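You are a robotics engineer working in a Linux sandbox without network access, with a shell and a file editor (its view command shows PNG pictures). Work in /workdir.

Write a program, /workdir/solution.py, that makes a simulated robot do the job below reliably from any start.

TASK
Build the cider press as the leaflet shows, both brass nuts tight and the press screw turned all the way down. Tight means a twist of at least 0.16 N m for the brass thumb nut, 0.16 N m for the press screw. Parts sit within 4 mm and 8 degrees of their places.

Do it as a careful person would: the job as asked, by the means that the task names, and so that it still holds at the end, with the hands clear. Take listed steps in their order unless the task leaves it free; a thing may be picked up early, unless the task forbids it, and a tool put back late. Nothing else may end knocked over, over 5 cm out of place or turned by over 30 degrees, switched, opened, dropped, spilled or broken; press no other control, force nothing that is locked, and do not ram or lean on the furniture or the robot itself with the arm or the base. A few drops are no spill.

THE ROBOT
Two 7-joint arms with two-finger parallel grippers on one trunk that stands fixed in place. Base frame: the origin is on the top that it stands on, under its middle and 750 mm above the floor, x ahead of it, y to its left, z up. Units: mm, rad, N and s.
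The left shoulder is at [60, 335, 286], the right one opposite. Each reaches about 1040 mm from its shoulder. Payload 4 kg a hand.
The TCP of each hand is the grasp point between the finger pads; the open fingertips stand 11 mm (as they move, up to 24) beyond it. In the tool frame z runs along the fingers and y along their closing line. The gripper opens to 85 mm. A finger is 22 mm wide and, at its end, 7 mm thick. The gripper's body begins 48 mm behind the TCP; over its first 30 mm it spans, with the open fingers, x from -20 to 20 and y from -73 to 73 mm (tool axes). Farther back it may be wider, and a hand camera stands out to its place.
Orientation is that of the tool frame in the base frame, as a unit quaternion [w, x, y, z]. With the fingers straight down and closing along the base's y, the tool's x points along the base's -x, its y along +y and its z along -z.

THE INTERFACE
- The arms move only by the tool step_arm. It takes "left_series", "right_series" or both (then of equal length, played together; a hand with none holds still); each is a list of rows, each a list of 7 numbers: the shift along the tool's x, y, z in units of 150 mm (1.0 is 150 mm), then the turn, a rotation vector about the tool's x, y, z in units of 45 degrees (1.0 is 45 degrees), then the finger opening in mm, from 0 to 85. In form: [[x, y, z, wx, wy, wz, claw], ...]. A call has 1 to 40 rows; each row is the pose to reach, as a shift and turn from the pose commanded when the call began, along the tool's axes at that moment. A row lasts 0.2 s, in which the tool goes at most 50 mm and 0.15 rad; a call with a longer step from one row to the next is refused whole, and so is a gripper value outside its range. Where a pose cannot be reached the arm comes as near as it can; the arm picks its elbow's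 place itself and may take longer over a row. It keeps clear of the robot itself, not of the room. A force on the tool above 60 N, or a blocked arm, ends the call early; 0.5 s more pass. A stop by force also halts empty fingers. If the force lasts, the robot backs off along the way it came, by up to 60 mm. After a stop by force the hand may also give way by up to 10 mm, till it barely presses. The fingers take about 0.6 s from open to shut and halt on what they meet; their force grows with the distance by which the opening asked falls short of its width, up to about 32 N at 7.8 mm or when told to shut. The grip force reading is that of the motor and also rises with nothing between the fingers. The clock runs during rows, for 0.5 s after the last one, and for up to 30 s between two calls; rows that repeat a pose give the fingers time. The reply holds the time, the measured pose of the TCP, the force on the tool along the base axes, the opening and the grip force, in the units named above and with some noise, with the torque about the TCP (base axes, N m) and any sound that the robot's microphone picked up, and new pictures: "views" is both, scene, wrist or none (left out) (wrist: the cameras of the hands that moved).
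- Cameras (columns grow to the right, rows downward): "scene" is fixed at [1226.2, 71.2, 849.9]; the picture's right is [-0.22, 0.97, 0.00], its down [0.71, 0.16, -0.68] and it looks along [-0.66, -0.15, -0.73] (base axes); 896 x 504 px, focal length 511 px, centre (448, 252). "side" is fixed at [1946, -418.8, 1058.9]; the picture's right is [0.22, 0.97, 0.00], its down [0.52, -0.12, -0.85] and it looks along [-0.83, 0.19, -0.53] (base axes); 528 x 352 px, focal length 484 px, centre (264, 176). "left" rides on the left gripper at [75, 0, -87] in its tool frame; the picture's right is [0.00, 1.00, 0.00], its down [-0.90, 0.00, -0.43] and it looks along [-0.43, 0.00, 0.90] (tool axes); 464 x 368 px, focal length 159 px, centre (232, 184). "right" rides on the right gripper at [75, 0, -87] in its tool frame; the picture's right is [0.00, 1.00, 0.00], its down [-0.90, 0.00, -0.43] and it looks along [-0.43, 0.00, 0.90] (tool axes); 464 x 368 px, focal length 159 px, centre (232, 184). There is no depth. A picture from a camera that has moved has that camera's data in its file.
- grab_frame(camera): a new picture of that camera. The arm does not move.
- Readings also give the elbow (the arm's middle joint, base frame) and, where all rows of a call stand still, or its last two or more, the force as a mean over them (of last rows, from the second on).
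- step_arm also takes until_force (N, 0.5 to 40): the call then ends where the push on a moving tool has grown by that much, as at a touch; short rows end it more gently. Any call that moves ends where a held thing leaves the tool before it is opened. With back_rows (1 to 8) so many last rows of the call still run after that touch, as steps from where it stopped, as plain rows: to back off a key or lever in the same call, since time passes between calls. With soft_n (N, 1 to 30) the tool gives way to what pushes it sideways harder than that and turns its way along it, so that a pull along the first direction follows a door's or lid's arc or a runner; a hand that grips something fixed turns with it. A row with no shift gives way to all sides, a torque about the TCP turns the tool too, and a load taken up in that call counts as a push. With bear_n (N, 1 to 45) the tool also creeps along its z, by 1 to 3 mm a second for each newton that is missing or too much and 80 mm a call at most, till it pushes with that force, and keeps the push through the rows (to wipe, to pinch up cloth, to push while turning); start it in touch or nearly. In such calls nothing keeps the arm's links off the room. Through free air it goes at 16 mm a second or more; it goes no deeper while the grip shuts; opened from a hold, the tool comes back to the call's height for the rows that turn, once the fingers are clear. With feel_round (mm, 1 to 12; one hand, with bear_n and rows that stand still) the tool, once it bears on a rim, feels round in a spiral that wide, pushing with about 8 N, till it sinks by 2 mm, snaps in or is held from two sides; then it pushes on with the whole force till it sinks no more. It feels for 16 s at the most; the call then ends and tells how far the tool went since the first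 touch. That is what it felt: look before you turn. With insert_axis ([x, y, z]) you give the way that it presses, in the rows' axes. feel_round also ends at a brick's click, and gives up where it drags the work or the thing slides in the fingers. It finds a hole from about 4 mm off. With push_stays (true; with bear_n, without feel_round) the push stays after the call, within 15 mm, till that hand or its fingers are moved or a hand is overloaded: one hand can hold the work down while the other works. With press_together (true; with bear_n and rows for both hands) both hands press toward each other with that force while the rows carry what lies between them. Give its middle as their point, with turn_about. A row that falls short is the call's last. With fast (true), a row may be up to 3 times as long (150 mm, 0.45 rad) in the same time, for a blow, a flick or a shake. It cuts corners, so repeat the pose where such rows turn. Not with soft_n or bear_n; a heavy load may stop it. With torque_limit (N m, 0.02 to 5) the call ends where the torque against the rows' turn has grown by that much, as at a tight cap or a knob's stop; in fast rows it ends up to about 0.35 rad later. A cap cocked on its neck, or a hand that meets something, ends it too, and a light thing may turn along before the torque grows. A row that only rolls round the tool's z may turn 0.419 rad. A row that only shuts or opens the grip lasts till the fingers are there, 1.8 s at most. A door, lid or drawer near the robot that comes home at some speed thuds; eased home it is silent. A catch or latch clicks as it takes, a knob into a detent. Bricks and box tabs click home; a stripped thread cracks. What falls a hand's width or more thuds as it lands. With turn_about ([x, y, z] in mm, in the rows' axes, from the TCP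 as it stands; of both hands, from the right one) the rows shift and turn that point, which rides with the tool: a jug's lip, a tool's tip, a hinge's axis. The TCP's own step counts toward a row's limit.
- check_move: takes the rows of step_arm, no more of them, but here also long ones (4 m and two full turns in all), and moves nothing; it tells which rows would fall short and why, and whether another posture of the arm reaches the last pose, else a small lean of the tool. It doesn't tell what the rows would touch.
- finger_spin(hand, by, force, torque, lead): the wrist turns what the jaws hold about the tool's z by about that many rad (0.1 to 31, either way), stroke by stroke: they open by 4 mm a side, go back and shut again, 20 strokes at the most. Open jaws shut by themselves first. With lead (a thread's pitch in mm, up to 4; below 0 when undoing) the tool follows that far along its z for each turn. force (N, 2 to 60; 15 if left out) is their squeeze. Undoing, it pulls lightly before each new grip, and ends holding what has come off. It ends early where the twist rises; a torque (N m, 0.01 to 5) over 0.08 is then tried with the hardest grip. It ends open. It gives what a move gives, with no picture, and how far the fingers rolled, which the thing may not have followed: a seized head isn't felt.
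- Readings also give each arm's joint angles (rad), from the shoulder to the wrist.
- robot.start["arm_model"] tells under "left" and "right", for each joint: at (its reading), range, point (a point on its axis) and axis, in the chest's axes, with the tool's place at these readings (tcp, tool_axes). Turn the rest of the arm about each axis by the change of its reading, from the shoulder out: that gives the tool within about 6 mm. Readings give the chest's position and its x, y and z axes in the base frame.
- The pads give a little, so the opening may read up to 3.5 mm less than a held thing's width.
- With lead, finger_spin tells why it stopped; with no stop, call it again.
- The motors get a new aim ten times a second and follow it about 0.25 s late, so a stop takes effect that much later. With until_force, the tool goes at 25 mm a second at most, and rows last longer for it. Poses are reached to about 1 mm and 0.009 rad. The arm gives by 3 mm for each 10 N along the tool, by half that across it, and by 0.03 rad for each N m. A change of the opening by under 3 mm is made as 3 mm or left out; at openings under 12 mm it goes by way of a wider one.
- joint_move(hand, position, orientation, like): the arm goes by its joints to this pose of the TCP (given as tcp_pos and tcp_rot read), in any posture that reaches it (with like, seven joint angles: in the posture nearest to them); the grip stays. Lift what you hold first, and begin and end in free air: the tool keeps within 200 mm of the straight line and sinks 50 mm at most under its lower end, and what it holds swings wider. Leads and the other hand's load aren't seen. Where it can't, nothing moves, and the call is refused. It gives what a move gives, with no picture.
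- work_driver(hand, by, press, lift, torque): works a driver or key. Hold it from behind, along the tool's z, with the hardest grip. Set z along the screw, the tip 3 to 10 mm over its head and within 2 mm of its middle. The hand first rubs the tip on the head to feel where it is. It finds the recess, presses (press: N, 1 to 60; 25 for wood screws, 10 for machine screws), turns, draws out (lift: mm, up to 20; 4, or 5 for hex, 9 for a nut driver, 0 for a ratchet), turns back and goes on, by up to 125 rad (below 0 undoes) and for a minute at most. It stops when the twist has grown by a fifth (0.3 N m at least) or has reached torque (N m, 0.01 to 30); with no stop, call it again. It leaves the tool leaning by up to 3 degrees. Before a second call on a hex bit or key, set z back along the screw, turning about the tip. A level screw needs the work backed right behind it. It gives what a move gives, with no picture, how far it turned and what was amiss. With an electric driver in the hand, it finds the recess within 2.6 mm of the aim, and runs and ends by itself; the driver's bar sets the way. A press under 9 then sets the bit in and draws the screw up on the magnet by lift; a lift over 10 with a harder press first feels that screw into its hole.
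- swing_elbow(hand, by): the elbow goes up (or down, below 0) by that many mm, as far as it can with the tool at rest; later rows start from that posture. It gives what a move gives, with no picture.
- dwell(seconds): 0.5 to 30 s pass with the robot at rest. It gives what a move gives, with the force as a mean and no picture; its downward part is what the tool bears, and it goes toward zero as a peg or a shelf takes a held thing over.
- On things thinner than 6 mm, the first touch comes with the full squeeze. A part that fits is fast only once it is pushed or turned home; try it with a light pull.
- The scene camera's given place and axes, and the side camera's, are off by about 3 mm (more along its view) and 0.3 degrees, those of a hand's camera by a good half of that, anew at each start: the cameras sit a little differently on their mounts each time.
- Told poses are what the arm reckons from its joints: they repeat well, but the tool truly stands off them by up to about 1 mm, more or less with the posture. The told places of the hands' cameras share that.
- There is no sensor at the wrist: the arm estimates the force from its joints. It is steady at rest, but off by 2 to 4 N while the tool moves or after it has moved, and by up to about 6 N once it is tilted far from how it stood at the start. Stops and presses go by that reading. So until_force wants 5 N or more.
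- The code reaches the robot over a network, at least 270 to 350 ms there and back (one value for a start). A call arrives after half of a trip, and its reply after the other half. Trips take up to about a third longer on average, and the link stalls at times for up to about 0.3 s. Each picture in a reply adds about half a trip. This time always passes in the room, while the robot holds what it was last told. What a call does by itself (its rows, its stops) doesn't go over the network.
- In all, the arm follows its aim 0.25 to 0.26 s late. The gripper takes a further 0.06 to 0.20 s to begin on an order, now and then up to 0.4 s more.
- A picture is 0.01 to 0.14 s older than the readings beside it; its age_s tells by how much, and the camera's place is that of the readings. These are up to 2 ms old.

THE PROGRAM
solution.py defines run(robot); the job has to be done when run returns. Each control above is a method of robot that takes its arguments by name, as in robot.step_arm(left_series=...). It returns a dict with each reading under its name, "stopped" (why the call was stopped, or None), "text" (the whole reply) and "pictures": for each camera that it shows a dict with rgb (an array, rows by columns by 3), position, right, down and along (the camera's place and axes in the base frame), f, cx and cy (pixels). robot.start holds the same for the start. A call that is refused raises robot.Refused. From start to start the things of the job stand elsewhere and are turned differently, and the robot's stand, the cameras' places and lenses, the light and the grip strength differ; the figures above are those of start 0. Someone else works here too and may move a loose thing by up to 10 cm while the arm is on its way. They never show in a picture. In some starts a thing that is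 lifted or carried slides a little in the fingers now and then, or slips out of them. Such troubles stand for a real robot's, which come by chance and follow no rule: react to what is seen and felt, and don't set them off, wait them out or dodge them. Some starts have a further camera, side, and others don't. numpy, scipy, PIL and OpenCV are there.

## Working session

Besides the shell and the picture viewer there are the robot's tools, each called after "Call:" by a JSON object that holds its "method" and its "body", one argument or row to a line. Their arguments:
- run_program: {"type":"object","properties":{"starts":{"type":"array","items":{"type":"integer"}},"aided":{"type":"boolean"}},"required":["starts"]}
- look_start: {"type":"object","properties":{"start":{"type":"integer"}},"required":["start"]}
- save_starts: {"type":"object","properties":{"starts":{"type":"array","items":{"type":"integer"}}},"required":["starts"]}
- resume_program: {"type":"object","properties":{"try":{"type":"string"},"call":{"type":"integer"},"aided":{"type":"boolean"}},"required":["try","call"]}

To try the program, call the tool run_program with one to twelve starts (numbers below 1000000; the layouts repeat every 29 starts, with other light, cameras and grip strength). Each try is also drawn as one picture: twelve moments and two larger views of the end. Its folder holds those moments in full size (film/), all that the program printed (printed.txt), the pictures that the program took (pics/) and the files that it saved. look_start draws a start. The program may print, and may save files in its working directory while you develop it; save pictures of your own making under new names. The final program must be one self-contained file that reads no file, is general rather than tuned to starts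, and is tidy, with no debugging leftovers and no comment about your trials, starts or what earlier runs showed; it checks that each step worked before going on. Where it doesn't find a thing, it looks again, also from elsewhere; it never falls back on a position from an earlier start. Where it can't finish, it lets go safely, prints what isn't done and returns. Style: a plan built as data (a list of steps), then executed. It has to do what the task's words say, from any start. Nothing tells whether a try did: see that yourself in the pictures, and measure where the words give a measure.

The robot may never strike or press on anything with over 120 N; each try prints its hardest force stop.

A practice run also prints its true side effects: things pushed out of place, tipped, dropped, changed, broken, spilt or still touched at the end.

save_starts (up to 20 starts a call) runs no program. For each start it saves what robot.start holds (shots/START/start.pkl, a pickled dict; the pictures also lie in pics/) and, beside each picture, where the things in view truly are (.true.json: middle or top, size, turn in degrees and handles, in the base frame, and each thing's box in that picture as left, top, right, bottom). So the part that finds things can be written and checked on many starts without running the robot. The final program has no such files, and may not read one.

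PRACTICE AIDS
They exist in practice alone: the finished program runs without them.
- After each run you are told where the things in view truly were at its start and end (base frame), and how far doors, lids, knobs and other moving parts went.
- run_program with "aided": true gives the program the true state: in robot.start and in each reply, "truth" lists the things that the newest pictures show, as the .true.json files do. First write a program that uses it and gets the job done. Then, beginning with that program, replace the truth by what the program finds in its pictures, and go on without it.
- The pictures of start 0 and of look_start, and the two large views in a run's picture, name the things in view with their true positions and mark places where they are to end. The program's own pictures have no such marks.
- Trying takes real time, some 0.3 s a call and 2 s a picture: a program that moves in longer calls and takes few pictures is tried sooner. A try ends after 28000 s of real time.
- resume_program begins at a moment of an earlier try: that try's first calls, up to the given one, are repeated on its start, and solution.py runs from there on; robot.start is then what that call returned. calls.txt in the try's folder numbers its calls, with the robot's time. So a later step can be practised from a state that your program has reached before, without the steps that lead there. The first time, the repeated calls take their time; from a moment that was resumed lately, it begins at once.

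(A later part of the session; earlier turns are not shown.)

```bash
cd /workdir; cat src/10_geometry.py src/20_kit.py
```

```text
import contextlib
import copy
import functools
import itertools
from collections import namedtuple

import cv2
import numpy as np
from scipy import ndimage, optimize
from scipy.spatial.transform import Rotation


class Trouble(Exception):
    """A step did not work out. Lost is the part that is in doubt since, as it was last known."""

    def __init__(self, message, lost=None):
        super().__init__(message)
        self.lost = lost


class NoOutlook(Trouble):
    """No hand camera can be brought to see a place."""


# ---------------------------------------------------------------- geometry
# Poses are 4 x 4 matrices; lengths are in mm, angles in rad.

X, Y, Z = np.eye(3)
DEG = np.pi / 180


def frame(axes=None, origin=(0, 0, 0)):
    pose = np.eye(4)
    if axes is not None:
        pose[:3, :3] = axes
    pose[:3, 3] = origin
    return pose


def shift(*offset):
    return frame(None, np.ravel(offset))


def turn(vector):
    return frame(Rotation.from_rotvec(vector).as_matrix())


def spot(point, yaw=0.0):
    return shift(point) @ turn(Z * yaw)


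def twist(values):
    """The pose of a shift and a rotation vector, given as six numbers."""
    return shift(values[:3]) @ turn(values[3:])


def untwist(pose):
    return np.r_[pose[:3, 3], Rotation.from_matrix(pose[:3, :3]).as_rotvec()]


def inverse(pose):
    return frame(pose[:3, :3].T, -pose[:3, :3].T @ pose[:3, 3])


def carry(pose, points):
    return np.asarray(points, float) @ pose[:3, :3].T + pose[:3, 3]


def carry_each(poses, points):
    """The points as each of the poses carries them."""
    return points @ np.swapaxes(poses[..., :3, :3], -1, -2) + poses[..., None, :3, 3]


def unit(vectors):
    return vectors / (np.linalg.norm(vectors, axis=-1, keepdims=True) + 1e-12)


def angle_between(a, b):
    return np.arccos(np.clip((unit(a) * unit(b)).sum(-1), -1, 1))


def swing(a, b):
    """The shortest turn that takes direction a to direction b."""
    return turn(unit(np.cross(a, b)) * angle_between(a, b))


def heading(vector):
    return np.arctan2(vector[1], vector[0])


def all_round(count):
    return np.arange(count) * 2 * np.pi / count


def circle(radius, angles, z=0.0):
    angles = np.asarray(angles, float)
    return np.stack([radius * np.cos(angles), radius * np.sin(angles), np.full_like(angles, z)], -1)


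def pointing_down(yaw):
    """Fingers straight down, the camera's side of the hand toward yaw."""
    return turn(Z * yaw) @ turn(X * np.pi)


def spaced(low, high, step):
    """The middles of even pieces of about this size."""
    count = max(1, int(round((high - low) / step)))
    return low + (np.arange(count) + 0.5) * (high - low) / count


def plane_grid(xs, ys):
    return np.stack(np.meshgrid(xs, ys, [0.0], indexing="ij"), -1)[:, :, 0]


def slab_span(start, way, low, high):
    """Where rays enter and leave the layer between two values of a coordinate."""
    way = np.where(np.abs(way) < 1e-9, 1e-9, way)
    a, b = (low - start) / way, (high - start) / way
    return np.minimum(a, b), np.maximum(a, b)


class Block:
    """A box along the axes of its owner."""

    def __init__(self, x, y, z):
        self.low, self.high = np.sort(np.array([x, y, z], float)).T
        self.middle, self.half = (self.low + self.high) / 2, (self.high - self.low) / 2

    def within(self, other, gap):
        return np.all(np.abs(self.middle - other.middle) < self.half + other.half + gap)

    def distance(self, points):
        out = np.abs(points - self.middle) - self.half
        return np.linalg.norm(np.maximum(out, 0), axis=-1) + np.minimum(out.max(-1), 0)

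    def hides(self, points, eye, margin):
        enter, leave = slab_span(points, eye - points, self.low - margin, self.high + margin)
        return np.maximum(enter.max(1), 0) < np.minimum(leave.min(1), 1)

    def edges(self, eye, step):
        """Points on the edges, and the edges' directions there."""
        for axis in range(3):
            run = spaced(self.low[axis], self.high[axis], step)
            for corner in itertools.product((-1, 1), repeat=2):
                points = np.tile(self.middle + np.insert(corner, axis, 0) * self.half, (len(run), 1))
                points[:, axis] = run
                yield points, np.tile(np.eye(3)[axis], (len(run), 1))

    def skin(self, step):
        ticks = [np.linspace(a, b, int((b - a) / step) + 2) for a, b in zip(self.low, self.high)]
        points = np.stack(np.meshgrid(*ticks), -1).reshape(-1, 3)
        return points[self.distance(points) > -1e-6]


class Round(Block):
    """A cylinder along the z axis of its owner, bored through if bore is given."""

    def __init__(self, radius, z, at=(0, 0), bore=0.0):
        super().__init__((at[0] - radius, at[0] + radius), (at[1] - radius, at[1] + radius), z)
        self.radius, self.bore, self.z = radius, bore, z
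        self.foot = np.array([at[0], at[1], 0.0])

    def distance(self, points):
        local = points - self.foot
        out = np.hypot(local[..., 0], local[..., 1])
        side = np.maximum(out - self.radius, self.bore - out) if self.bore else out - self.radius
        end = np.maximum(self.z[0] - local[..., 2], local[..., 2] - self.z[1])
        return np.hypot(np.maximum(side, 0), np.maximum(end, 0)) + np.minimum(np.maximum(side, end), 0)

    def hides(self, points, eye, margin):
        start, way = points - self.foot, eye - points
        square = (way[:, :2] ** 2).sum(1) + 1e-9
        nearest = -(start[:, :2] * way[:, :2]).sum(1) / square
        miss = (start[:, :2] ** 2).sum(1) - nearest ** 2 * square
        outer, inner = (np.sqrt(np.maximum(r ** 2 - miss, 0) / square)
                        for r in (self.radius + margin, max(self.bore - margin, 0) if self.bore else 0))
        enter, leave = slab_span(start[:, 2], way[:, 2], self.z[0] - margin, self.z[1] + margin)
        enter = np.maximum(np.maximum(enter, nearest - outer), 0)
        leave = np.minimum(np.minimum(leave, nearest + outer), 1)
        return (enter < leave) & ((enter < nearest - inner) | (leave > nearest + inner))

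    def edges(self, eye, step):
        """Points on the rims and on the two outlines seen from the eye, and the directions there."""
        for radius, z in itertools.product(filter(None, (self.radius, self.bore)), self.z):
            angles = spaced(0, 2 * np.pi, min(step / radius, 0.5))
            yield self.foot + circle(radius, angles, z), circle(1, angles + np.pi / 2)
        toward = eye - self.foot
        if np.hypot(*toward[:2]) > self.radius:
            run = spaced(*self.z, step)[:, None] * Z
            for side in (-1, 1):
                angle = heading(toward) + side * np.arccos(self.radius / np.hypot(*toward[:2]))
                yield self.foot + circle(self.radius, angle) + run, np.tile(Z, (len(run), 1))

    def skin(self, step):
        heights = np.linspace(*self.z, int((self.z[1] - self.z[0]) / step) + 2)
        rings = [(self.radius, z) for z in heights]
        rings += itertools.product(spaced(self.bore, self.radius, step), self.z)
        return self.foot + np.concatenate([circle(r, spaced(0, 2 * np.pi, min(step / r, 1)), z) for r, z in rings])


def distance_to(solids, points):
    return np.min([solid.distance(points) for solid in solids], 0)


def hidden_by(solids, points, eye, margin):
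    return np.any([solid.hides(points, eye, margin) for solid in solids], 0)


def bounds_of(solids):
    return Block(*zip(np.min([solid.low for solid in solids], 0), np.max([solid.high for solid in solids], 0)))


def skin_of(solids, step):
    return np.concatenate([solid.skin(step) for solid in solids])


# ---------------------------------------------------------------- the hand

CAMERA_PLACE = np.array([75.0, 0.0, -87.0])
PAD_HALF_WIDTH, PAD_THICKNESS = 11.0, 13.5
WRIST_SOLIDS = [Round(40, (-150, -92)), Round(46, (-330, -150)), Block((-58, -30), (-19, 19), (-119, -82)),
                Block((38, 101), (-21, 21), (-122, -79)), Block((35, 72), (-46, 46), (-180, -148))]


def fingertip(width):
    """How far the fingertips stand beyond the TCP at this opening."""
    return np.sqrt(57.15 ** 2 - (width / 2 - 6) ** 2) - 33.0


def finger_solids(width):
    gap, tip, span = width / 2, fingertip(width), 65 + 8 * width / 85
    solids = [Block((-19.5, 19.5), (-span, span), (-95, -46))]
    for side in (-1, 1):
        solids += [Block((-PAD_HALF_WIDTH, PAD_HALF_WIDTH), (side * gap, side * (gap + PAD_THICKNESS)), (tip - 38, tip)),
                   Block((-14.5, 14.5), (side * gap, side * (gap + 31)), (tip - 52, tip - 36)),
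                   Block((-19.5, 19.5), (side * 0.8 * gap, side * min(span, gap + 42)), (-47, tip - 50))]
    return solids


@functools.lru_cache
def hand_skin(width):
    """Points on the hand, each with the room to keep round it as a fourth number."""
    wrist, fingers = skin_of(WRIST_SOLIDS, 13), skin_of(finger_solids(width), 5.5)
    return np.r_[np.insert(wrist, 3, 5.0, 1), np.insert(fingers, 3, 0.0, 1)]


# ---------------------------------------------------------------- the kit
# The press's frame lies on the table under the middle of the sieve plate, with x through
# the two posts and the spout toward -y. A loose part's frame lies in the middle of its foot.

BOARD_TOP, SIEVE_TOP, HOOP_SEAT, BEAM_SEAT, POST_TOP = 9.0, 42.0, 92.0, 151.0, 181.0
SLOT_ANGLES = all_round(12) + 15 * DEG
SLOT_RADIUS, SLOT_FLOOR = 53.0, 27.0
SIEVE_HOLES = np.concatenate([circle(radius, SLOT_ANGLES, SIEVE_TOP) for radius in (18, 34)])
POST_PLACES = ((-86.0, 0.0), (86.0, 0.0))
STAND_PLACE = (-165.0, -70.0)
RACK_COLUMNS = (-239, -281, -323, -365)
RACK_PLACES = [shift(x, y, BOARD_TOP) for x in RACK_COLUMNS for y in (-80, -20, 40)]

BOARD = Block((-400, 400), (-156, 134), (-50, BOARD_TOP))
TRAY = [Block((-110, 110), (-42, 42), (9, 29)), Block((-76, 76), (-76, 76), (9, 29)),
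        Block((-14, 14), (-100, -76), (9, 29)), Round(67, (9, SIEVE_TOP))]
TRAY += [Round(36, (9, 29), at) for at in itertools.product((-74, 74), (-41, 41))]
POSTS = [Round(radius, z, at) for at in POST_PLACES
         for radius, z in ((8, (22, HOOP_SEAT)), (6, (HOOP_SEAT, BEAM_SEAT)), (4, (BEAM_SEAT, POST_TOP)))]
STAND = [Round(15.5, (9, 36), STAND_PLACE, bore=6.75)]
RAILS = [Block((x + 5.5 * side, x + 11 * side), (-110, 70), (9, 30)) for x in RACK_COLUMNS for side in (-1, 1)]

BARE_BOARD = plane_grid(np.arange(-390, 391, 15), np.arange(-145, 126, 15)).reshape(-1, 3) + BOARD_TOP * Z
BARE_BOARD = BARE_BOARD[distance_to(TRAY + RAILS, BARE_BOARD) > 12]

# The fingers come down the z axis of a hold's pose and shut along its y. They touch on a line of half length
# span, or as far to its sides as girth, and their tips go past its middle by depth. Cost tells how much worse
# than the best hold it is.
Hold = namedtuple("Hold", "pose span depth width cost girth", defaults=(0.0,))
PITH_DEPTH = 2.3


class Kind:
    """A sort of thing. Core is the height of its bulk. Twins are the turns that leave it the same, fits those in
    which its seat takes it. Lies are the tilts, each with a spin about its own axis (degrees), that it may rest in;
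    at the last tilt it is laid on its side."""

    def __init__(self, name, colour, solids, core=0.0, twins=(np.eye(4),), holds=(), lies=((0, 0),), fits=None):
        self.name, self.colour, self.solids, self.holds = name, colour, solids, holds
        self.core, self.twins, self.fits = core * Z, np.array(twins), np.array(fits or twins)
        self.bounds = bounds_of(solids)
        self.size = np.linalg.norm(self.bounds.half)
        self.skin = skin_of(solids, 6)
        outward = [distance_to(solids, self.skin + axis) - distance_to(solids, self.skin - axis) for axis in (X, Y, Z)]
        self.pith = self.skin - PITH_DEPTH * np.clip(np.transpose(outward), -1, 1)
        poses = [turn(Y * tilt * DEG) @ turn(Z * spin * DEG) @ shift(-self.core) for tilt, spin in lies]
        self.attitudes = [attitude for pose in poses for attitude in self.facing_all_ways(pose)]
        self.on_side = [shift(0, 0, -carry(pose, self.skin)[:, 2].min()) @ pose
                        for pose, (tilt, _) in zip(poses, lies) if tilt == lies[-1][0]]

    def facing_all_ways(self, pose):
        reach = np.linalg.norm(carry(pose, self.skin)[:, :2], axis=1).max()
        poses = []
        for yaw in all_round(12 * int(np.ceil(reach / 22))):
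            turned = turn(Z * yaw) @ pose
            if all(np.abs(turned @ self.twins - other).max((1, 2)).min() > 0.01 for other in poses):
                poses.append(turned)
        return poses


def spun(count, flip_height=None):
    """Even turns about z; with flip_height, the same again upside down."""
    flips = [np.eye(4)] + ([shift(0, 0, flip_height) @ turn(X * np.pi)] if flip_height else [])
    return [flip @ turn(Z * angle) for flip in flips for angle in all_round(count)]


DISC_LIES = [(tilt, 0) for tilt in (180, 0, 15, 30, 45, 60, 90)]
FACE_ON = turn(-X * 90 * DEG)
STAVE = Kind("stave", "oak", [Block((-5, 5), (-11, 11), (0, 88))], 44, spun(2, 88),
             [Hold(spot(78 * Z, 90 * DEG), 9, 12, 10, 0), Hold(spot(79 * Z), 8, 9, 22, 0.3)]
             + [Hold(spot(z * Z, yaw), 3, 14, width, 1 + (80 - z) / 50, 3)
                for z in (44, 60, 72, 81) for yaw, width in ((90 * DEG, 10), (0, 22))],
             [(0, 0), (90, 0), (90, 90)])
HOOP = Kind("hoop", "dark",
            [Round(66, (0, 16), bore=61)] + [Round(13.25, (0, 16), at, bore=6.45) for at in POST_PLACES]
            + [Block((63 * side, 76 * side), (-7.75, 7.75), (0, 16)) for side in (-1, 1)], 8, spun(2, 16),
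            [Hold(spot(circle(63.5, angle, 8), angle + side * 90 * DEG), 7, 5, 6, abs(angle - 90 * DEG) / 3)
             for angle in np.arange(45, 136, 15) * DEG for side in (-1, 1)])
PLUNGER = Kind("plunger", "oak", [Round(45, (0, 12.5)), Round(15, (12.5, 78)), Round(6.5, (78, 88))], 12, spun(24),
               [Hold(spot(68 * Z), 9, 11, 30, 0), Hold(spot(48 * Z), 9, 11, 30, 0.5)], [(0, 0), (10, 0), (111, 0)])
CAP = Kind("cap", "warm", [Round(16, (0, 16))], 8, spun(24),
           [Hold(spot(8 * Z), 7, 5.5, 32, 0), Hold(spot(8 * Z) @ FACE_ON, 4, 5, 16, 1)], DISC_LIES[1:])
BEAM = Kind("beam", "red",
            [Round(17, (0, 18), bore=7.75)] + [Round(12.75, (0, 14), at, bore=4.25) for at in POST_PLACES]
            + [Block((12 * side, 80 * side), (-10.75, 10.75), (0, 14)) for side in (-1, 1)], 9, spun(2),
            [Hold(spot(9 * Z), 8, 6.5, 34, 0)] + [Hold(spot((31, 0, 7), yaw), 6, 4.5, 21.5, 0.5) for yaw in (0, np.pi)])
NUT = Kind("nut", "warm", [Round(15, (4.5, 15.5), bore=4), Round(8, (0, 4.5), bore=4)], 10, spun(24),
           [Hold(spot(10 * Z), 5, 6.5, 28.5, 0), Hold(spot(10 * Z) @ turn(X * np.pi), 5, 4, 28.5, 0.2),
            Hold(spot(7.75 * Z) @ FACE_ON, 4, 5, 15.5, 1)], DISC_LIES)
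SCREW = Kind("screw", "dark",
             [Round(21, (46, 64))] + [Round(8, (46, 64), at[:2]) for at in circle(19, all_round(6))]
             + [Round(9.5, (32, 46)), Round(5, (0, 32))], 53, spun(6),
             [Hold(spot(55 * Z), 8, 9, 49, 0), Hold(spot(55 * Z, 90 * DEG), 8, 9, 54.5, 0.1)]
             + [Hold(shift(0, 19, 55) @ FACE_ON @ turn(Z * yaw), 4, 5, 18, 0.7) for yaw in (0, np.pi)],
             [(0, 0), (180, 0), (110, 30), (68, 30), (90, 30)], spun(24))

BASE = Kind("base", "red", TRAY + POSTS)
RACK = Kind("rack", None, RAILS + STAND)
LEAFLET_LEAN = turn(-X * 29.5 * DEG)
LEAFLET = Kind("leaflet", "pale", [Block((-210, 210), (0, 2), (0, 302))])
BACKDROP = Kind("backdrop", None, [Block((-450, 450), (0, 60), (0, 302))])
```

```bash
cd /workdir; cat src/40_arm.py
```

```text
# ---------------------------------------------------------------- moving

UPPER_ARM, FOREARM, WRIST_TO_TCP, LINK_RADIUS = 421.0, 314.0, 310.0, 46.0
Posture = namedtuple("Posture", "elbow wrist length lean bend roll")
Load = namedtuple("Load", "kind pose width origin")


def roll_between(start, end):
    """The roll about the tool's axis that is left once that axis has swung into place."""
    return heading((swing(start[:3, 2], end[:3, 2]) @ start)[:3, :3].T @ end[:3, 0])


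def between(start, end, share, roll):
    """The pose at this share of the way: the tool's axis swings evenly while the tool rolls about it."""
    lean = untwist(swing(start[:3, 2], end[:3, 2]))[3:]
    attitude = turn(lean * share) @ start @ turn(Z * share * roll)
    return frame(attitude[:3, :3], start[:3, 3] + share * (end[:3, 3] - start[:3, 3]))


class Arm:
    """One arm with its hand and camera."""

    def __init__(self, robot, side):
        self.robot, self.side = robot, side
        model = robot.start["arm_model"][side]
        self.shoulder = np.add(robot.start["chest position"], model["point"][1])
        self.swivel_sense = np.sign(model["axis"][0][2])
        self.roll_sense = np.sign(np.dot(model["axis"][6], model["tool_axes"][2]))
        outward = np.sign(self.shoulder[1])
        self.home = shift(self.shoulder + (450, 150 * outward, 54)) @ pointing_down(-outward)
        self.mount = np.eye(4)
        self.load = None
        self.follow(robot.start)
        self.opening = min(self.width, 85.0)

    @property
    def held(self):
        return Thing(self.load.kind, self.pose @ self.load.pose)

    def follow(self, reply, wanted=None):
        """Takes in the readings and keeps track of the commanded pose (aim), from which the next rows count.
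        Tells whether the wanted pose was reached."""
        w, x, y, z = reply[self.side + "_tcp_rot"]
        self.pose = frame(Rotation.from_quat([x, y, z, w]).as_matrix(), reply[self.side + "_tcp_pos"])
        self.width = reply[self.side + "_grip_width"]
        self.elbow = np.array(reply[self.side + "_elbow"])
        self.joints = np.array(reply[self.side + "_joint angles"])
        self.reply = reply
        off = None if wanted is None else untwist(inverse(wanted) @ self.pose)
        if off is None or np.abs(off / np.repeat([7, 0.05], 3)).max() > 1:
            self.aim, self.doubt = self.pose, 1.0
            return False
        self.doubt = min(1.0, self.doubt + np.linalg.norm(wanted[:3, 3] - self.aim[:3, 3]) / 800)
        self.aim = wanted @ twist(off * self.doubt)
        self.doubt = max(0.2, self.doubt / (1 + self.doubt))
        return True

    def look(self, press):
        self.play([self.aim], views="wrist")
        return View(self.reply["pictures"][self.side], press, (self.pose, self.width), self.mount)

    def posture(self, poses):
        """How the arm stands at these poses with its elbow up: the wrist's distance from the shoulder,
        how far the upper arm leans out, and the bend and the roll of the wrist."""
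        wrist = poses[..., :3, 3] - WRIST_TO_TCP * poses[..., :3, 2]
        length = np.linalg.norm(wrist - self.shoulder, axis=-1, keepdims=True)
        out = (wrist - self.shoulder) / length
        along = np.clip((length ** 2 + UPPER_ARM ** 2 - FOREARM ** 2) / (2 * length), -UPPER_ARM, UPPER_ARM)
        elbow = self.shoulder + along * out + np.sqrt(UPPER_ARM ** 2 - along ** 2) * unit(Z - out * out[..., 2:])
        lean = angle_between(out, Z) - np.arccos(along[..., 0] / UPPER_ARM)
        x, y, z = np.einsum("...i,...ij->j...", unit(wrist - elbow), poses[..., :3, :3])
        return Posture(elbow, wrist, length[..., 0], lean, np.arccos(np.clip(z, -1, 1)), -np.arctan2(y, x))

    def ease(self, poses):
        """How well the arm reaches these poses: below 0 not at all, 1 with room to spare."""
        _, _, length, lean, bend, roll = self.posture(poses)
        return np.min([np.ones_like(length), (722 - length) / 60, (length - 260) / 40, (lean - 0.12) / 0.35,
                       (bend - 0.3) / 0.3, (1.95 - bend) / 0.2, (2.7 - np.abs(roll)) / 0.5], 0)

    def body(self, poses, opening, load=None):
        """Points on the arm, the hand and its load at these poses, each with the room to keep round it."""
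        poses, skin = np.array(poses), hand_skin(round(opening))
        if load:
            skin = np.r_[skin, np.insert(carry(load.pose, load.kind.skin), 3, 0.0, 1)]
        hand = np.c_[carry_each(poses, skin[:, :3]).reshape(-1, 3), np.tile(skin[:, 3], len(poses))]
        elbow, wrist = self.posture(poses)[:2]
        links = np.r_[np.linspace(0.7 * self.shoulder + 0.3 * elbow, elbow, 10), np.linspace(elbow, wrist, 10)]
        return np.r_[hand, np.insert(links.reshape(-1, 3), 3, LINK_RADIUS, 1)]

    def raised(self, pose, height, righted=0.0):
        """The pose lifted to at least this height, with this share of its lean taken out, and moved in or out
        as far as the arm's reach then asks."""
        if pose[2, 3] >= height and not righted:
            return pose
        attitude = turn(righted * untwist(swing(pose[:3, 2], -Z))[3:]) @ pose
        pose = frame(attitude[:3, :3], (*pose[:2, 3], max(pose[2, 3], height)))
        inward = unit((self.shoulder - self.posture(pose).wrist) * (1, 1, 0))
        while self.posture(pose).length > 705:
            pose = shift(5 * inward) @ pose
        while self.posture(pose).lean < 0.12 and self.posture(pose).length < 700:
            pose = shift(-5 * inward) @ pose
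        return pose

    def path(self, stops, stride):
        """Poses from the present aim through the stops, rolling the way that keeps the wrist off its stop."""
        poses, wound = [self.aim], self.joints[6] * self.roll_sense
        for end in stops:
            start, end_roll = poses[-1], self.posture(end).roll
            roll = roll_between(start, end)
            roll += 2 * np.pi * round((end_roll - wound - roll) / (2 * np.pi))
            rows = max(np.linalg.norm(end[:3, 3] - start[:3, 3]) / stride,
                       np.hypot(roll, angle_between(start[:3, 2], end[:3, 2])) / 0.14, 1e-6)
            poses += [between(start, end, share, roll) for share in np.linspace(0, 1, int(np.ceil(rows)) + 1)[1:]]
            wound = end_roll
        return poses[1:]

    def play(self, poses, views="none", **options):
        """Runs through the poses, in as many calls as it takes. Tells whether something stopped the arm."""
        while poses:
            moves = [untwist(inverse(self.aim) @ pose) for pose in poses[:40]]
            count = next((k for k, move in enumerate(moves) if np.linalg.norm(move[3:]) > 2.8), len(moves))
            rows = [[*(move[:3] / 150).tolist(), *(move[3:] / (45 * DEG)).tolist(), float(self.opening)]
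                    for move in moves[:count]]
            end, poses = poses[count - 1], poses[count:]
            reply = self.robot.step_arm(views=views, **{self.side + "_series": rows}, **options)
            reached = self.follow(reply, None if reply["stopped"] else end)
            if self.load and self.width < self.load.width - 3:
                lost, self.load = self.held, None
                raise Trouble(f"the {lost.kind.name} slipped out of the fingers", lost)
            if reply["stopped"]:
                return True
            if not reached:
                raise Trouble(f"the {self.side} arm fell short of its pose")
        return False

    def move(self, *stops, stride=35.0, **options):
        """Moves where nothing should be in the way."""
        if self.play(self.path(stops, stride), **options):
            raise Trouble(f"the {self.side} arm was stopped: {self.reply['stopped']}")

    def creep(self, *stops):
        """Moves slowly between things, and gives up on meeting one."""
        self.move(*stops, stride=8.0, until_force=16)

    def feel(self, stop, force=7):
        """Moves on to a light touch; tells whether there was one."""
        return self.play(self.path([stop], 3.0), until_force=force)

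    def grip(self, opening):
        self.opening = opening
        self.play([self.aim])

    def lift_elbow(self):
        sag = self.posture(self.pose).elbow[2] - self.elbow[2]
        if sag > 15:
            self.follow(self.robot.swing_elbow(hand=self.side, by=float(min(2 * sag, 200))))

    def is_tangled(self):
        """Whether the joints stand otherwise than posture takes them to."""
        return min(self.joints[1] + 0.2, self.joints[3], self.joints[5]) < 0 or abs(self.joints[2]) > 2

    def untangle(self):
        """Goes by the joints to its home or near it, into the posture with the elbow up."""
        for offset in ((0, 0, 0), (0, 0, 120), (-80, 0, 60), (100, 0, 60)):
            pose = shift(offset) @ self.home
            _, wrist, _, lean, bend, roll = self.posture(pose)
            like = [self.swivel_sense * heading(wrist - self.shoulder), lean, 0, 1.3, 0, bend, self.roll_sense * roll]
            x, y, z, w = Rotation.from_matrix(pose[:3, :3]).as_quat().tolist()
            with contextlib.suppress(self.robot.Refused):
                self.follow(self.robot.joint_move(hand=self.side, position=pose[:3, 3].tolist(),
                                                  orientation=[w, x, y, z], like=[float(angle) for angle in like]))
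                return
            self.follow(self.robot.swing_elbow(hand=self.side, by=100.0))
        raise Trouble(f"the {self.side} arm finds no way home")
```

```bash
cd /workdir; cat src/50_bench.py src/65_grasp.py
```

```text
# ---------------------------------------------------------------- the bench

class Thing:
    def __init__(self, kind, pose):
        self.kind, self.pose = kind, pose

    @property
    def middle(self):
        return carry(self.pose, self.kind.bounds.middle)

    @property
    def core(self):
        return carry(self.pose, self.kind.core)

    @property
    def top(self):
        return np.r_[self.core[:2], carry(self.pose, self.kind.skin)[:, 2].max()]


class Bench:
    """What is known to stand where."""

    def __init__(self):
        self.press = None
        self.leaflet = None
        self.cloth = None
        self.loose = []
        self.seated = []
        self.lost = []

    def obstacles(self):
        """Each thing with the doubt about its place. Until the leaflet is found, all behind the board is shut."""
        leaflet = self.leaflet or Thing(BACKDROP, self.press @ shift(0, BOARD.high[1] + 15, 0) @ LEAFLET_LEAN)
        fixed = [Thing(BASE, self.press), Thing(RACK, self.press)] + self.seated
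        loose = self.loose + [self.cloth] * bool(self.cloth)
        return [(thing, 0.0) for thing in fixed] + [(thing, 2.5) for thing in loose] + [(leaflet, 6.0)]

    def above_ground(self, points):
        """The distance of points from the table and the board."""
        return np.minimum(points[..., 2], BOARD.distance(carry(inverse(self.press), points)))

    def room(self, body, ignore=None, enough=20.0):
        """The least distance between the body's points and anything on the bench."""
        body = body[body[:, 2] - body[:, 3] < 300]
        return self.room_beside(body, ignore, np.min(self.above_ground(body[:, :3]) - body[:, 3], initial=enough))

    def room_beside(self, body, ignore, least):
        """The same as room, the ground left out."""
        points, keep = body[:, :3], body[:, 3]
        for thing, doubt in self.obstacles():
            radius = thing.kind.size + doubt + max(least, 0)
            near = np.square(points - thing.middle).sum(1) < np.square(radius + keep)
            if thing is not ignore and near.any():
                local = carry(inverse(thing.pose), points[near])
                least = min(least, (distance_to(thing.kind.solids, local) - keep[near]).min() - doubt)
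        return least

    def relief(self, middle, step, half, ignore):
        """The heights of all that stands round the middle, on a grid along the axes of that pose."""
        ticks = np.arange(-half, half + 1) * step
        ground = carry(middle, plane_grid(ticks, ticks))
        heights = np.where(self.above_ground(ground + 5 * Z) < 0, BOARD_TOP, 0).astype(np.float32)
        points = np.concatenate([carry(inverse(middle) @ thing.pose, thing.kind.skin) for thing in self.screens(ignore)])
        cells = np.round(points[:, :2] / step).astype(int) + half
        inside = np.all((cells >= 0) & (cells <= 2 * half), 1)
        np.maximum.at(heights, tuple(cells[inside].T), points[inside, 2])
        return ndimage.grey_closing(heights, size=(int(7 / step) + 1,) * 2)

    def rack_place(self, kind, pose):
        """The pose squared up between the rack's rails, if it is that of a stave standing there; else None."""
        local = inverse(self.press) @ pose
        x, y, z = carry(local, kind.core)
        column = min(RACK_COLUMNS, key=lambda column: abs(column - x))
        if kind is STAVE and abs(x - column) < 7 and -110 < y < 70 and 45 < z < 62 and abs(local[2, 2]) > 0.95:
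            return self.press @ shift(column, y, BOARD_TOP)
        return None

    def screens(self, ignore=None):
        """What may stand between a camera and a part."""
        return [thing for thing, _ in self.obstacles() if thing is not ignore and thing.kind is not BACKDROP]


# ---------------------------------------------------------------- choosing a grasp

APPROACH, LET_GO_BY, AMPLE_ROOM, LEAST_ROOM = 45.0, 8.0, 3.5, 0.7
GRASP_TILTS = np.array([10, 20, 30, 40, 47, 54, 60, 75, 90]) * DEG
MOST_LEAN = 60 * DEG
Transfer = namedtuple("Transfer", "arm grasp width opening goal")


@functools.cache
def grasps_of(kind):
    """Poses of the hand in the part's frame, the part's width there, their costs, and the fingertips' corners.
    A tilted pad reaches past the hold's line with one corner, and down along it with the other."""
    layouts = [(0, PAD_HALF_WIDTH, share) for share in (1, 0.7, 0.4)]
    layouts += itertools.product(np.r_[GRASP_TILTS, -GRASP_TILTS], (3.6, 6.5, 9.5, 12, 15), (1.6, 1, 0.6))
    grasps = []
    for hold, (tilt, past, share) in itertools.product(kind.holds, layouts):
        middle = (np.sign(tilt) * (past - PAD_HALF_WIDTH * np.cos(tilt)), 0,
                  share * hold.depth - PAD_HALF_WIDTH * abs(np.sin(tilt)))
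        tips = pointing_down(0) @ shift(middle) @ turn(Y * tilt)
        line = np.linspace(-hold.span, hold.span, 9)[:, None] * Z - np.sign(tilt) * hold.girth * X
        across, _, beyond = carry(inverse(tips), line).T
        covered = ramp(np.minimum(PAD_HALF_WIDTH - np.abs(across), -beyond), -1, 4).mean()
        cost = hold.cost + 1.2 * (1 - covered) + 0.03 * abs(across[4]) + 0.5 * np.sqrt(abs(tilt))
        corners = [(x * PAD_HALF_WIDTH, y * (hold.width / 2 + PAD_THICKNESS), fingertip(hold.width))
                   for x, y in itertools.product((-1, 1), repeat=2)]
        if covered > 0.5:
            grasps.append((hold.pose @ tips @ shift(0, 0, -fingertip(hold.width)), hold.width, cost, corners))
    return tuple(map(np.array, zip(*grasps)))


def best_with_room(hopes, room_of, to_beat):
    """The merit and number of the best choice. Each has a hope, which lack of room then lessens."""
    best = to_beat, None
    for k in np.argsort(-hopes, kind="stable"):
        if hopes[k] <= best[0] + 0.05:
            break
        room = room_of(k)
        if room > LEAST_ROOM and hopes[k] + np.sqrt(room / AMPLE_ROOM) - 1 > best[0]:
            best = hopes[k] + np.sqrt(room / AMPLE_ROOM) - 1, k
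    return best


def plan_transfer(thing, goals, bench, arms, most_lean=MOST_LEAN, rise=APPROACH):
    """The best arm (the first is favoured), grasp and goal to take the thing to one of the goals, coming
    down on it from this far up with the hand leaning no more than this; None if there is no way."""
    twins = thing.kind.twins
    grasps, widths, costs, corners = grasps_of(thing.kind)
    picks, places = thing.pose @ twins @ grasps[:, None], goals @ grasps[:, None]

    def hopes_at(poses, lean):
        usable = bench.above_ground(carry_each(poses, corners[:, None])).min(-1) > LEAST_ROOM
        usable &= angle_between(poses[..., :3, 2], -Z) < lean + 2 * DEG
        ease = np.array([arm.ease(poses) for arm in arms])
        hopes = np.where(usable & (ease > 0), np.sqrt(np.maximum(ease, 0)) - costs[:, None], -np.inf)
        return hopes - 0.1 * np.arange(len(arms))[:, None, None]

    def room_to_pick(arm, pose, width):
        """The room that the hand has on its way in, and the opening that gives it most."""
        way = [pose @ shift(0, 0, -back) for back in (0, 14, 28, APPROACH)]
        shut = bench.room(arm.body([pose], width), thing, AMPLE_ROOM)
        if shut <= LEAST_ROOM:
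            return shut, width
        return max((bench.room(arm.body(way, opening), enough=shut), opening) for opening in width + (9, 14))

    def room_to_place(arm, pose, width):
        room = bench.room(arm.body([pose, pose @ shift(0, 0, -20)], width + LET_GO_BY), thing, AMPLE_ROOM)
        way = [shift(0, 0, height) @ pose for height in np.arange(0, rise, 20)]
        return room if room <= LEAST_ROOM else bench.room(arm.body(way, width), thing, room)

    pick_hopes, place_hopes = hopes_at(picks, 70 * DEG), hopes_at(places, most_lean)
    hopes = np.minimum(pick_hopes.max(-1), place_hopes.max(-1))
    best, best_merit = None, -np.inf
    for a, g in zip(*np.unravel_index(np.argsort(-hopes, None, kind="stable"), hopes.shape)):
        if hopes[a, g] <= best_merit + 0.05:
            break
        arm, width = arms[a], widths[g]
        pick_merit, i = best_with_room(pick_hopes[a, g], lambda i: room_to_pick(arm, picks[g, i], width)[0], best_merit)
        if i is not None:
            merit, k = best_with_room(place_hopes[a, g], lambda k: room_to_place(arm, places[g, k], width), best_merit)
            if k is not None:
                opening = room_to_pick(arm, picks[g, i], width)[1]
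                best = Transfer(arm, twins[i] @ grasps[g], width, opening, goals[k] @ inverse(twins[i]))
                best_merit = min(pick_merit, merit)
    return best


def resting_places(thing, bench, arms):
    """Sets of places from which the thing is easier to take, the best first: upright, then lying on its side
    with its top toward the nearer shoulder, or across that."""
    kind = thing.kind
    places = [bench.press @ shift(x, y, BOARD_TOP) for x in range(-330, 331, 30) for y in range(-85, 66, 25)]

    def freest(poses, turns, above=-1.0):
        skin, merits = kind.skin[kind.skin[:, 2] > above], []
        for pose in poses:
            room = bench.room_beside(np.insert(carry(pose, skin), 3, 0, 1), thing, 80.0)
            hands = np.array([shift(pose[:3, 3]) @ pointing_down(yaw) for yaw in all_round(4)])
            merits.append(min(room / 80, max(arm.ease(hands).max() for arm in arms)))
        return [poses[k] @ turned for k in np.argsort(-np.array(merits), kind="stable")[:4] if merits[k] > 0.1
                for turned in turns]

    def laid(place, yaw):
        toward = min((arm.shoulder - place[:3, 3] for arm in arms), key=np.linalg.norm)
        return spot(place[:3, 3], heading(toward) + yaw)

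    if kind is SCREW:
        yield list(bench.press @ shift(*STAND_PLACE, BOARD_TOP) @ kind.fits)
    elif kind is STAVE:
        yield freest([bench.press @ place for place in RACK_PLACES], kind.fits, 30)
    else:
        yield freest(places, kind.fits)
    for yaw, lying in itertools.product((0, 90 * DEG, -90 * DEG), kind.on_side):
        yield freest([laid(place, yaw) @ lying for place in places], kind.twins)


def plan_drag(thing, bench, arms):
    """How to slide a hemmed-in thing to where it can be taken, with the shut fingertips pressed on it:
    the arm, the hand's pose on the thing, and the shift. None if there is no way."""
    def room(step):
        return bench.room(np.insert(carry(step @ thing.pose, thing.kind.skin), 3, 0, 1), thing)

    def off_board(step):
        return BOARD.distance(carry(inverse(bench.press) @ step, thing.core * (1, 1, 0)))

    def can_take(step):
        after, moved = copy.copy(bench), Thing(thing.kind, step @ thing.pose)
        after.loose = [moved if other is thing else other for other in bench.loose]
        return plan_transfer(moved, moved.pose @ thing.kind.twins, after, arms)

    hands = [(arm, shift(thing.top + fingertip(0) * Z) @ pointing_down(yaw)) for arm in arms for yaw in all_round(12)]
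    hands.sort(key=lambda pair: -pair[0].ease(pair[1]))
    for distance, azimuth in itertools.product(range(35, 200, 20), heading(thing.pose[:3, 2]) + all_round(8)):
        track = [shift(circle(along, azimuth)) for along in range(0, distance + 1, 5)]
        if (all(room(step) > min(room(track[0]), 0) - 1.5 for step in track)
                and off_board(track[-1]) <= max(off_board(track[0]), -8) and can_take(track[-4])):
            for arm, hand in hands:
                poses = np.array([step @ hand for step in track[::3] + [shift(0, 0, APPROACH)]])
                if arm.ease(poses).min() > 0 and bench.room(arm.body(poses, 0), thing) > -0.5:
                    return arm, hand, track[-1]
    return None
```

```bash
cd /workdir; cat src/70_work.py
```

```text
# ---------------------------------------------------------------- getting about

CRUISE_HEIGHTS = (0, 140, 180, 220, 260, 300, 340, 380)
TALLEST_LOOSE = 100.0
LOOKING_OPENING = 24.0
CALIBRATION_TOUR = ((-60, 340, -100), (60, 230, -100), (0, 230, 0), (-40, 230, 100))
SURVEY_TOUR = ((-330, 60), (-320, -110), (-170, -130), (-130, 110), (50, -140), (110, 130), (230, -120), (300, 60),
               (410, -70))


def outlooks():
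    """Attitudes of the hand, with a line of sight of its camera and what each costs."""
    leans = [(np.eye(4), 0.0)] + [(turn(circle(lean, azimuth)), 0.8 * lean)
                                  for lean in (20 * DEG, 40 * DEG) for azimuth in all_round(8)]
    sights = [(unit(np.array(sight)), cost) for sight, cost in
              (((-0.25, 0, 1), 0.0), ((-0.15, 0.5, 1), 0.15), ((-0.15, -0.5, 1), 0.15))]
    for (lean, lean_cost), yaw, (sight, sight_cost) in itertools.product(leans, all_round(12), sights):
        attitude = lean @ pointing_down(yaw)
        yield attitude, carry(attitude, sight), lean_cost + sight_cost


OUTLOOK_ATTITUDES, OUTLOOK_SIGHTS, OUTLOOK_COSTS = map(np.array, zip(*outlooks()))


class Worker:
    """The robot at its bench: it moves the arms about and looks at things."""

    def __init__(self, robot):
        self.robot = robot
        self.arms = [Arm(robot, "left"), Arm(robot, "right")]
        self.bench = Bench()
        self.surveys = itertools.count()

    def use(self, arm):
        if arm is not self.arm:
            self.park()
            self.arm = arm

    def park(self):
        arm = self.arm
        if arm.is_tangled():
            with contextlib.suppress(Trouble):
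                arm.move(arm.raised(arm.aim, arm.home[2, 3]))
            arm.untangle()
        self.travel(arm.home)
        arm.lift_elbow()

    def travel(self, goal):
        """Goes up, across and down to the goal, on the lowest route that is clear and suits the arm."""
        arm, routes = self.arm, []

        def room(poses, floor=-np.inf):
            body = arm.body(poses, max(arm.width, arm.opening), arm.load)
            return min(self.bench.room(body), (body[:, 2] - floor).min() + 15)

        least_room = min(room([arm.aim]), room([goal]), 12) - 3
        least_ease = min(arm.ease(arm.aim), arm.ease(goal), 0) - 0.15
        for height, righted in itertools.product(CRUISE_HEIGHTS, (0, 0.5, 1)):
            stops = [arm.raised(arm.aim, height, righted), arm.raised(goal, height, righted), goal]
            rising, across, whole = (arm.path(stops[:count], 35.0) for count in (1, 2, 3))
            cramped = max(18 - room(across[len(rising) - 1:], TALLEST_LOOSE), least_room - room(whole), 0)
            strained = max(least_ease - arm.ease(np.array(whole)).min(), 0)
            routes.append((cramped + 8 * strained, stops))
            if not cramped and not strained:
                break
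        arm.move(*min(routes, key=lambda route: route[0])[1])

    def look(self):
        return self.arm.look(self.bench.press)

    def look_at(self, target, distance, earlier=(), arms=None, ignore=None, through=False):
        """A new view of the target from about this distance, and from another side than the earlier ones.
        With through, it does not matter what stands before the target."""
        options = []
        for arm, stretch in itertools.product(arms or self.arms, (1, 1.25, 1.6, 2.2)):
            eyes = target - stretch * distance * OUTLOOK_SIGHTS
            poses = OUTLOOK_ATTITUDES.copy()
            poses[:, :3, 3] = eyes - poses[:, :3, :3] @ CAMERA_PLACE
            ease = arm.ease(poses)
            merit = ease - OUTLOOK_COSTS - np.log(stretch) - 0.15 * (arm is not self.arm)
            merit -= 0.03 * np.abs(arm.posture(poses).roll - arm.posture(arm.aim).roll)
            for view in earlier:
                merit -= ramp(angle_between(eyes - target, view.eye - target), 40 * DEG, 0)
            options += [(merit[k], arm, poses[k], eyes[k]) for k in np.flatnonzero(ease > 0.1)]
        for _, arm, pose, eye in sorted(options, key=lambda option: -option[0]):
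            if ((through or in_sight(target[None], eye, self.bench.screens(ignore))[0])
                    and self.bench.room(arm.body([pose], LOOKING_OPENING, arm.load)) > 14):
                self.use(arm)
                arm.opening = LOOKING_OPENING
                self.travel(pose)
                return self.look()
        raise NoOutlook("there is no clear place to look from")

    def look_round(self, target, distance, count=2, ignore=None, through=False):
        """Views of the target from so many sides, all with the same camera."""
        views = []
        for _ in range(count):
            views.append(self.look_at(target, distance, views, views and [self.arm], ignore, through))
        return views

    def room_views(self):
        cameras = [name for name in self.robot.start["pictures"] if name in ("scene", "side")]
        return [View(self.robot.grab_frame(camera=name)["pictures"][name], self.bench.press) for name in cameras]

    def calibrate(self):
        """Looks at the sieve from several sides, to learn the press's pose and how the camera sits on the hand.
        Gives the views, or None if they do not show the sieve."""
        arm, bench, views = self.arm, self.bench, []
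        outward = heading(bench.press[:3, 3] - arm.shoulder)
        for aside, height, yaw in CALIBRATION_TOUR:
            eye = shift(carry(bench.press, height * Z)) @ pointing_down(outward + yaw * DEG) @ shift(aside * Y)
            pose = eye @ shift(-CAMERA_PLACE)
            while bench.room(arm.body([pose], arm.opening)) < 18:
                pose = shift(0, 0, 10) @ pose
            self.travel(pose)
            views.append(self.look())
            rough = fit_sieve(views[-1:], bench.press, arm.mount, 16)
            if rough and len(views) < 3:
                bench.press = rough[0]
        fine = fit_sieve(views, bench.press, arm.mount, 6, 1)
        if not fine:
            return None
        bench.press, arm.mount = fine
        for view in views:
            view.press, view.pose = bench.press, view.told @ arm.mount
        return views

    def sight_press(self, views):
        """Finds the press roughly; if these views do not show it, with the hands moved out of the way."""
        self.bench.press = find_press(views)
        if self.bench.press is None:
            for arm in self.arms:
                arm.untangle()
            self.bench.press = find_press(self.room_views() + [arm.look(None) for arm in self.arms])
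        if self.bench.press is None:
            raise Trouble("the base of the press was not found")

    def get_bearings(self):
        """Finds the press, takes both hands out of the way and calibrates their cameras. Gives the views taken."""
        hands = {arm.side: (arm.pose, arm.width) for arm in self.arms}
        self.sight_press([View(picture, hand=hands.get(name)) for name, picture in self.robot.start["pictures"].items()])
        for arm in self.arms:
            self.arm, arm.opening = arm, LOOKING_OPENING
            self.park()
        views = []
        for arm in self.arms:
            self.use(arm)
            tour = self.calibrate()
            if not tour:
                self.sight_press([self.look()] + self.room_views())
                tour = self.calibrate()
            if not tour:
                raise Trouble("the sieve of the press was not found")
            views += tour
        self.bench.loose = [Thing(STAVE, self.bench.press @ place) for place in RACK_PLACES]
        return views

    def leads(self, kinds, count, views, far_views):
        """Fits of what may be things of these kinds, each with a place and its promise: first round where one was
        lost, then wherever the views have their colour."""
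        bench = self.bench
        for lost in [thing for thing in reversed(bench.lost) if thing.kind in kinds]:
            with contextlib.suppress(NoOutlook):
                place = np.r_[lost.core[:2], 30]
                fit = locate(lost.kind, place, self.look_round(place, 230, 4, through=True), bench, spread=WIDE)
                if fit.support > FAINT:
                    yield fit, place, 1.0
        for place, match in likely_places(kinds[0], views + far_views, bench, count + 4):
            yield best_of(locate(kind, place, views, bench) for kind in kinds), place, match

    def search(self, kinds, count, views, far_views):
        """Adds up to so many things of these kinds to the loose ones. Doubtful places get a closer look."""
        bench, doubtful = self.bench, []
        enough = len(bench.loose) + count

        def look_closer(place):
            with contextlib.suppress(NoOutlook):
                close = self.look_round(place, 170 + kinds[0].size / 2)
                fit = best_of(locate(kind, place, close, bench) for kind in kinds)
                if fit.support > CLEAR:
                    bench.loose.insert(0, Thing(fit.kind, fit.pose))

        for fit, place, promise in self.leads(kinds, count, views, far_views):
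            place = carry(fit.pose, fit.kind.core) if fit.support > FAINT else place + (BOARD_TOP * Z + fit.kind.core)
            if fit.support > LOOK_ALIKES[kinds]:
                bench.loose.insert(0, Thing(fit.kind, fit.pose))
            elif promise == 1:
                look_closer(place)
            else:
                doubtful.append((fit.support + promise, place))
            if len(bench.loose) == enough:
                return
        for _, place in sorted(doubtful, key=lambda pair: -pair[0]):
            if len(bench.loose) < enough:
                look_closer(place)

    def survey(self, wanted, earlier=()):
        """Looks all over the bench, checks the known loose things and searches for the missing ones."""
        bench, views = self.bench, list(earlier)
        aside = circle(25, 2.4 * next(self.surveys))
        for place in SURVEY_TOUR:
            with contextlib.suppress(NoOutlook):
                views.append(self.look_at(carry(bench.press, aside + (*place, 45)), 260, through=True))
        far_views = self.room_views()
        bench.leaflet = bench.leaflet or find_leaflet(views + far_views, bench)
        bench.cloth = find_cloth(views + far_views, bench)
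        for thing in [thing for thing in bench.loose if not is_still_there(thing, views, bench)]:
            bench.loose.remove(thing)
            bench.lost.append(thing)

        def missing(kinds):
            return sum(kind in kinds for kind in wanted) - sum(thing.kind in kinds for thing in bench.loose)

        for kinds in LOOK_ALIKES:
            if missing(kinds) > 0:
                self.search(kinds, missing(kinds), views, far_views)
            if missing(kinds) <= 0:
                bench.lost = [thing for thing in bench.lost if thing.kind not in kinds]
```

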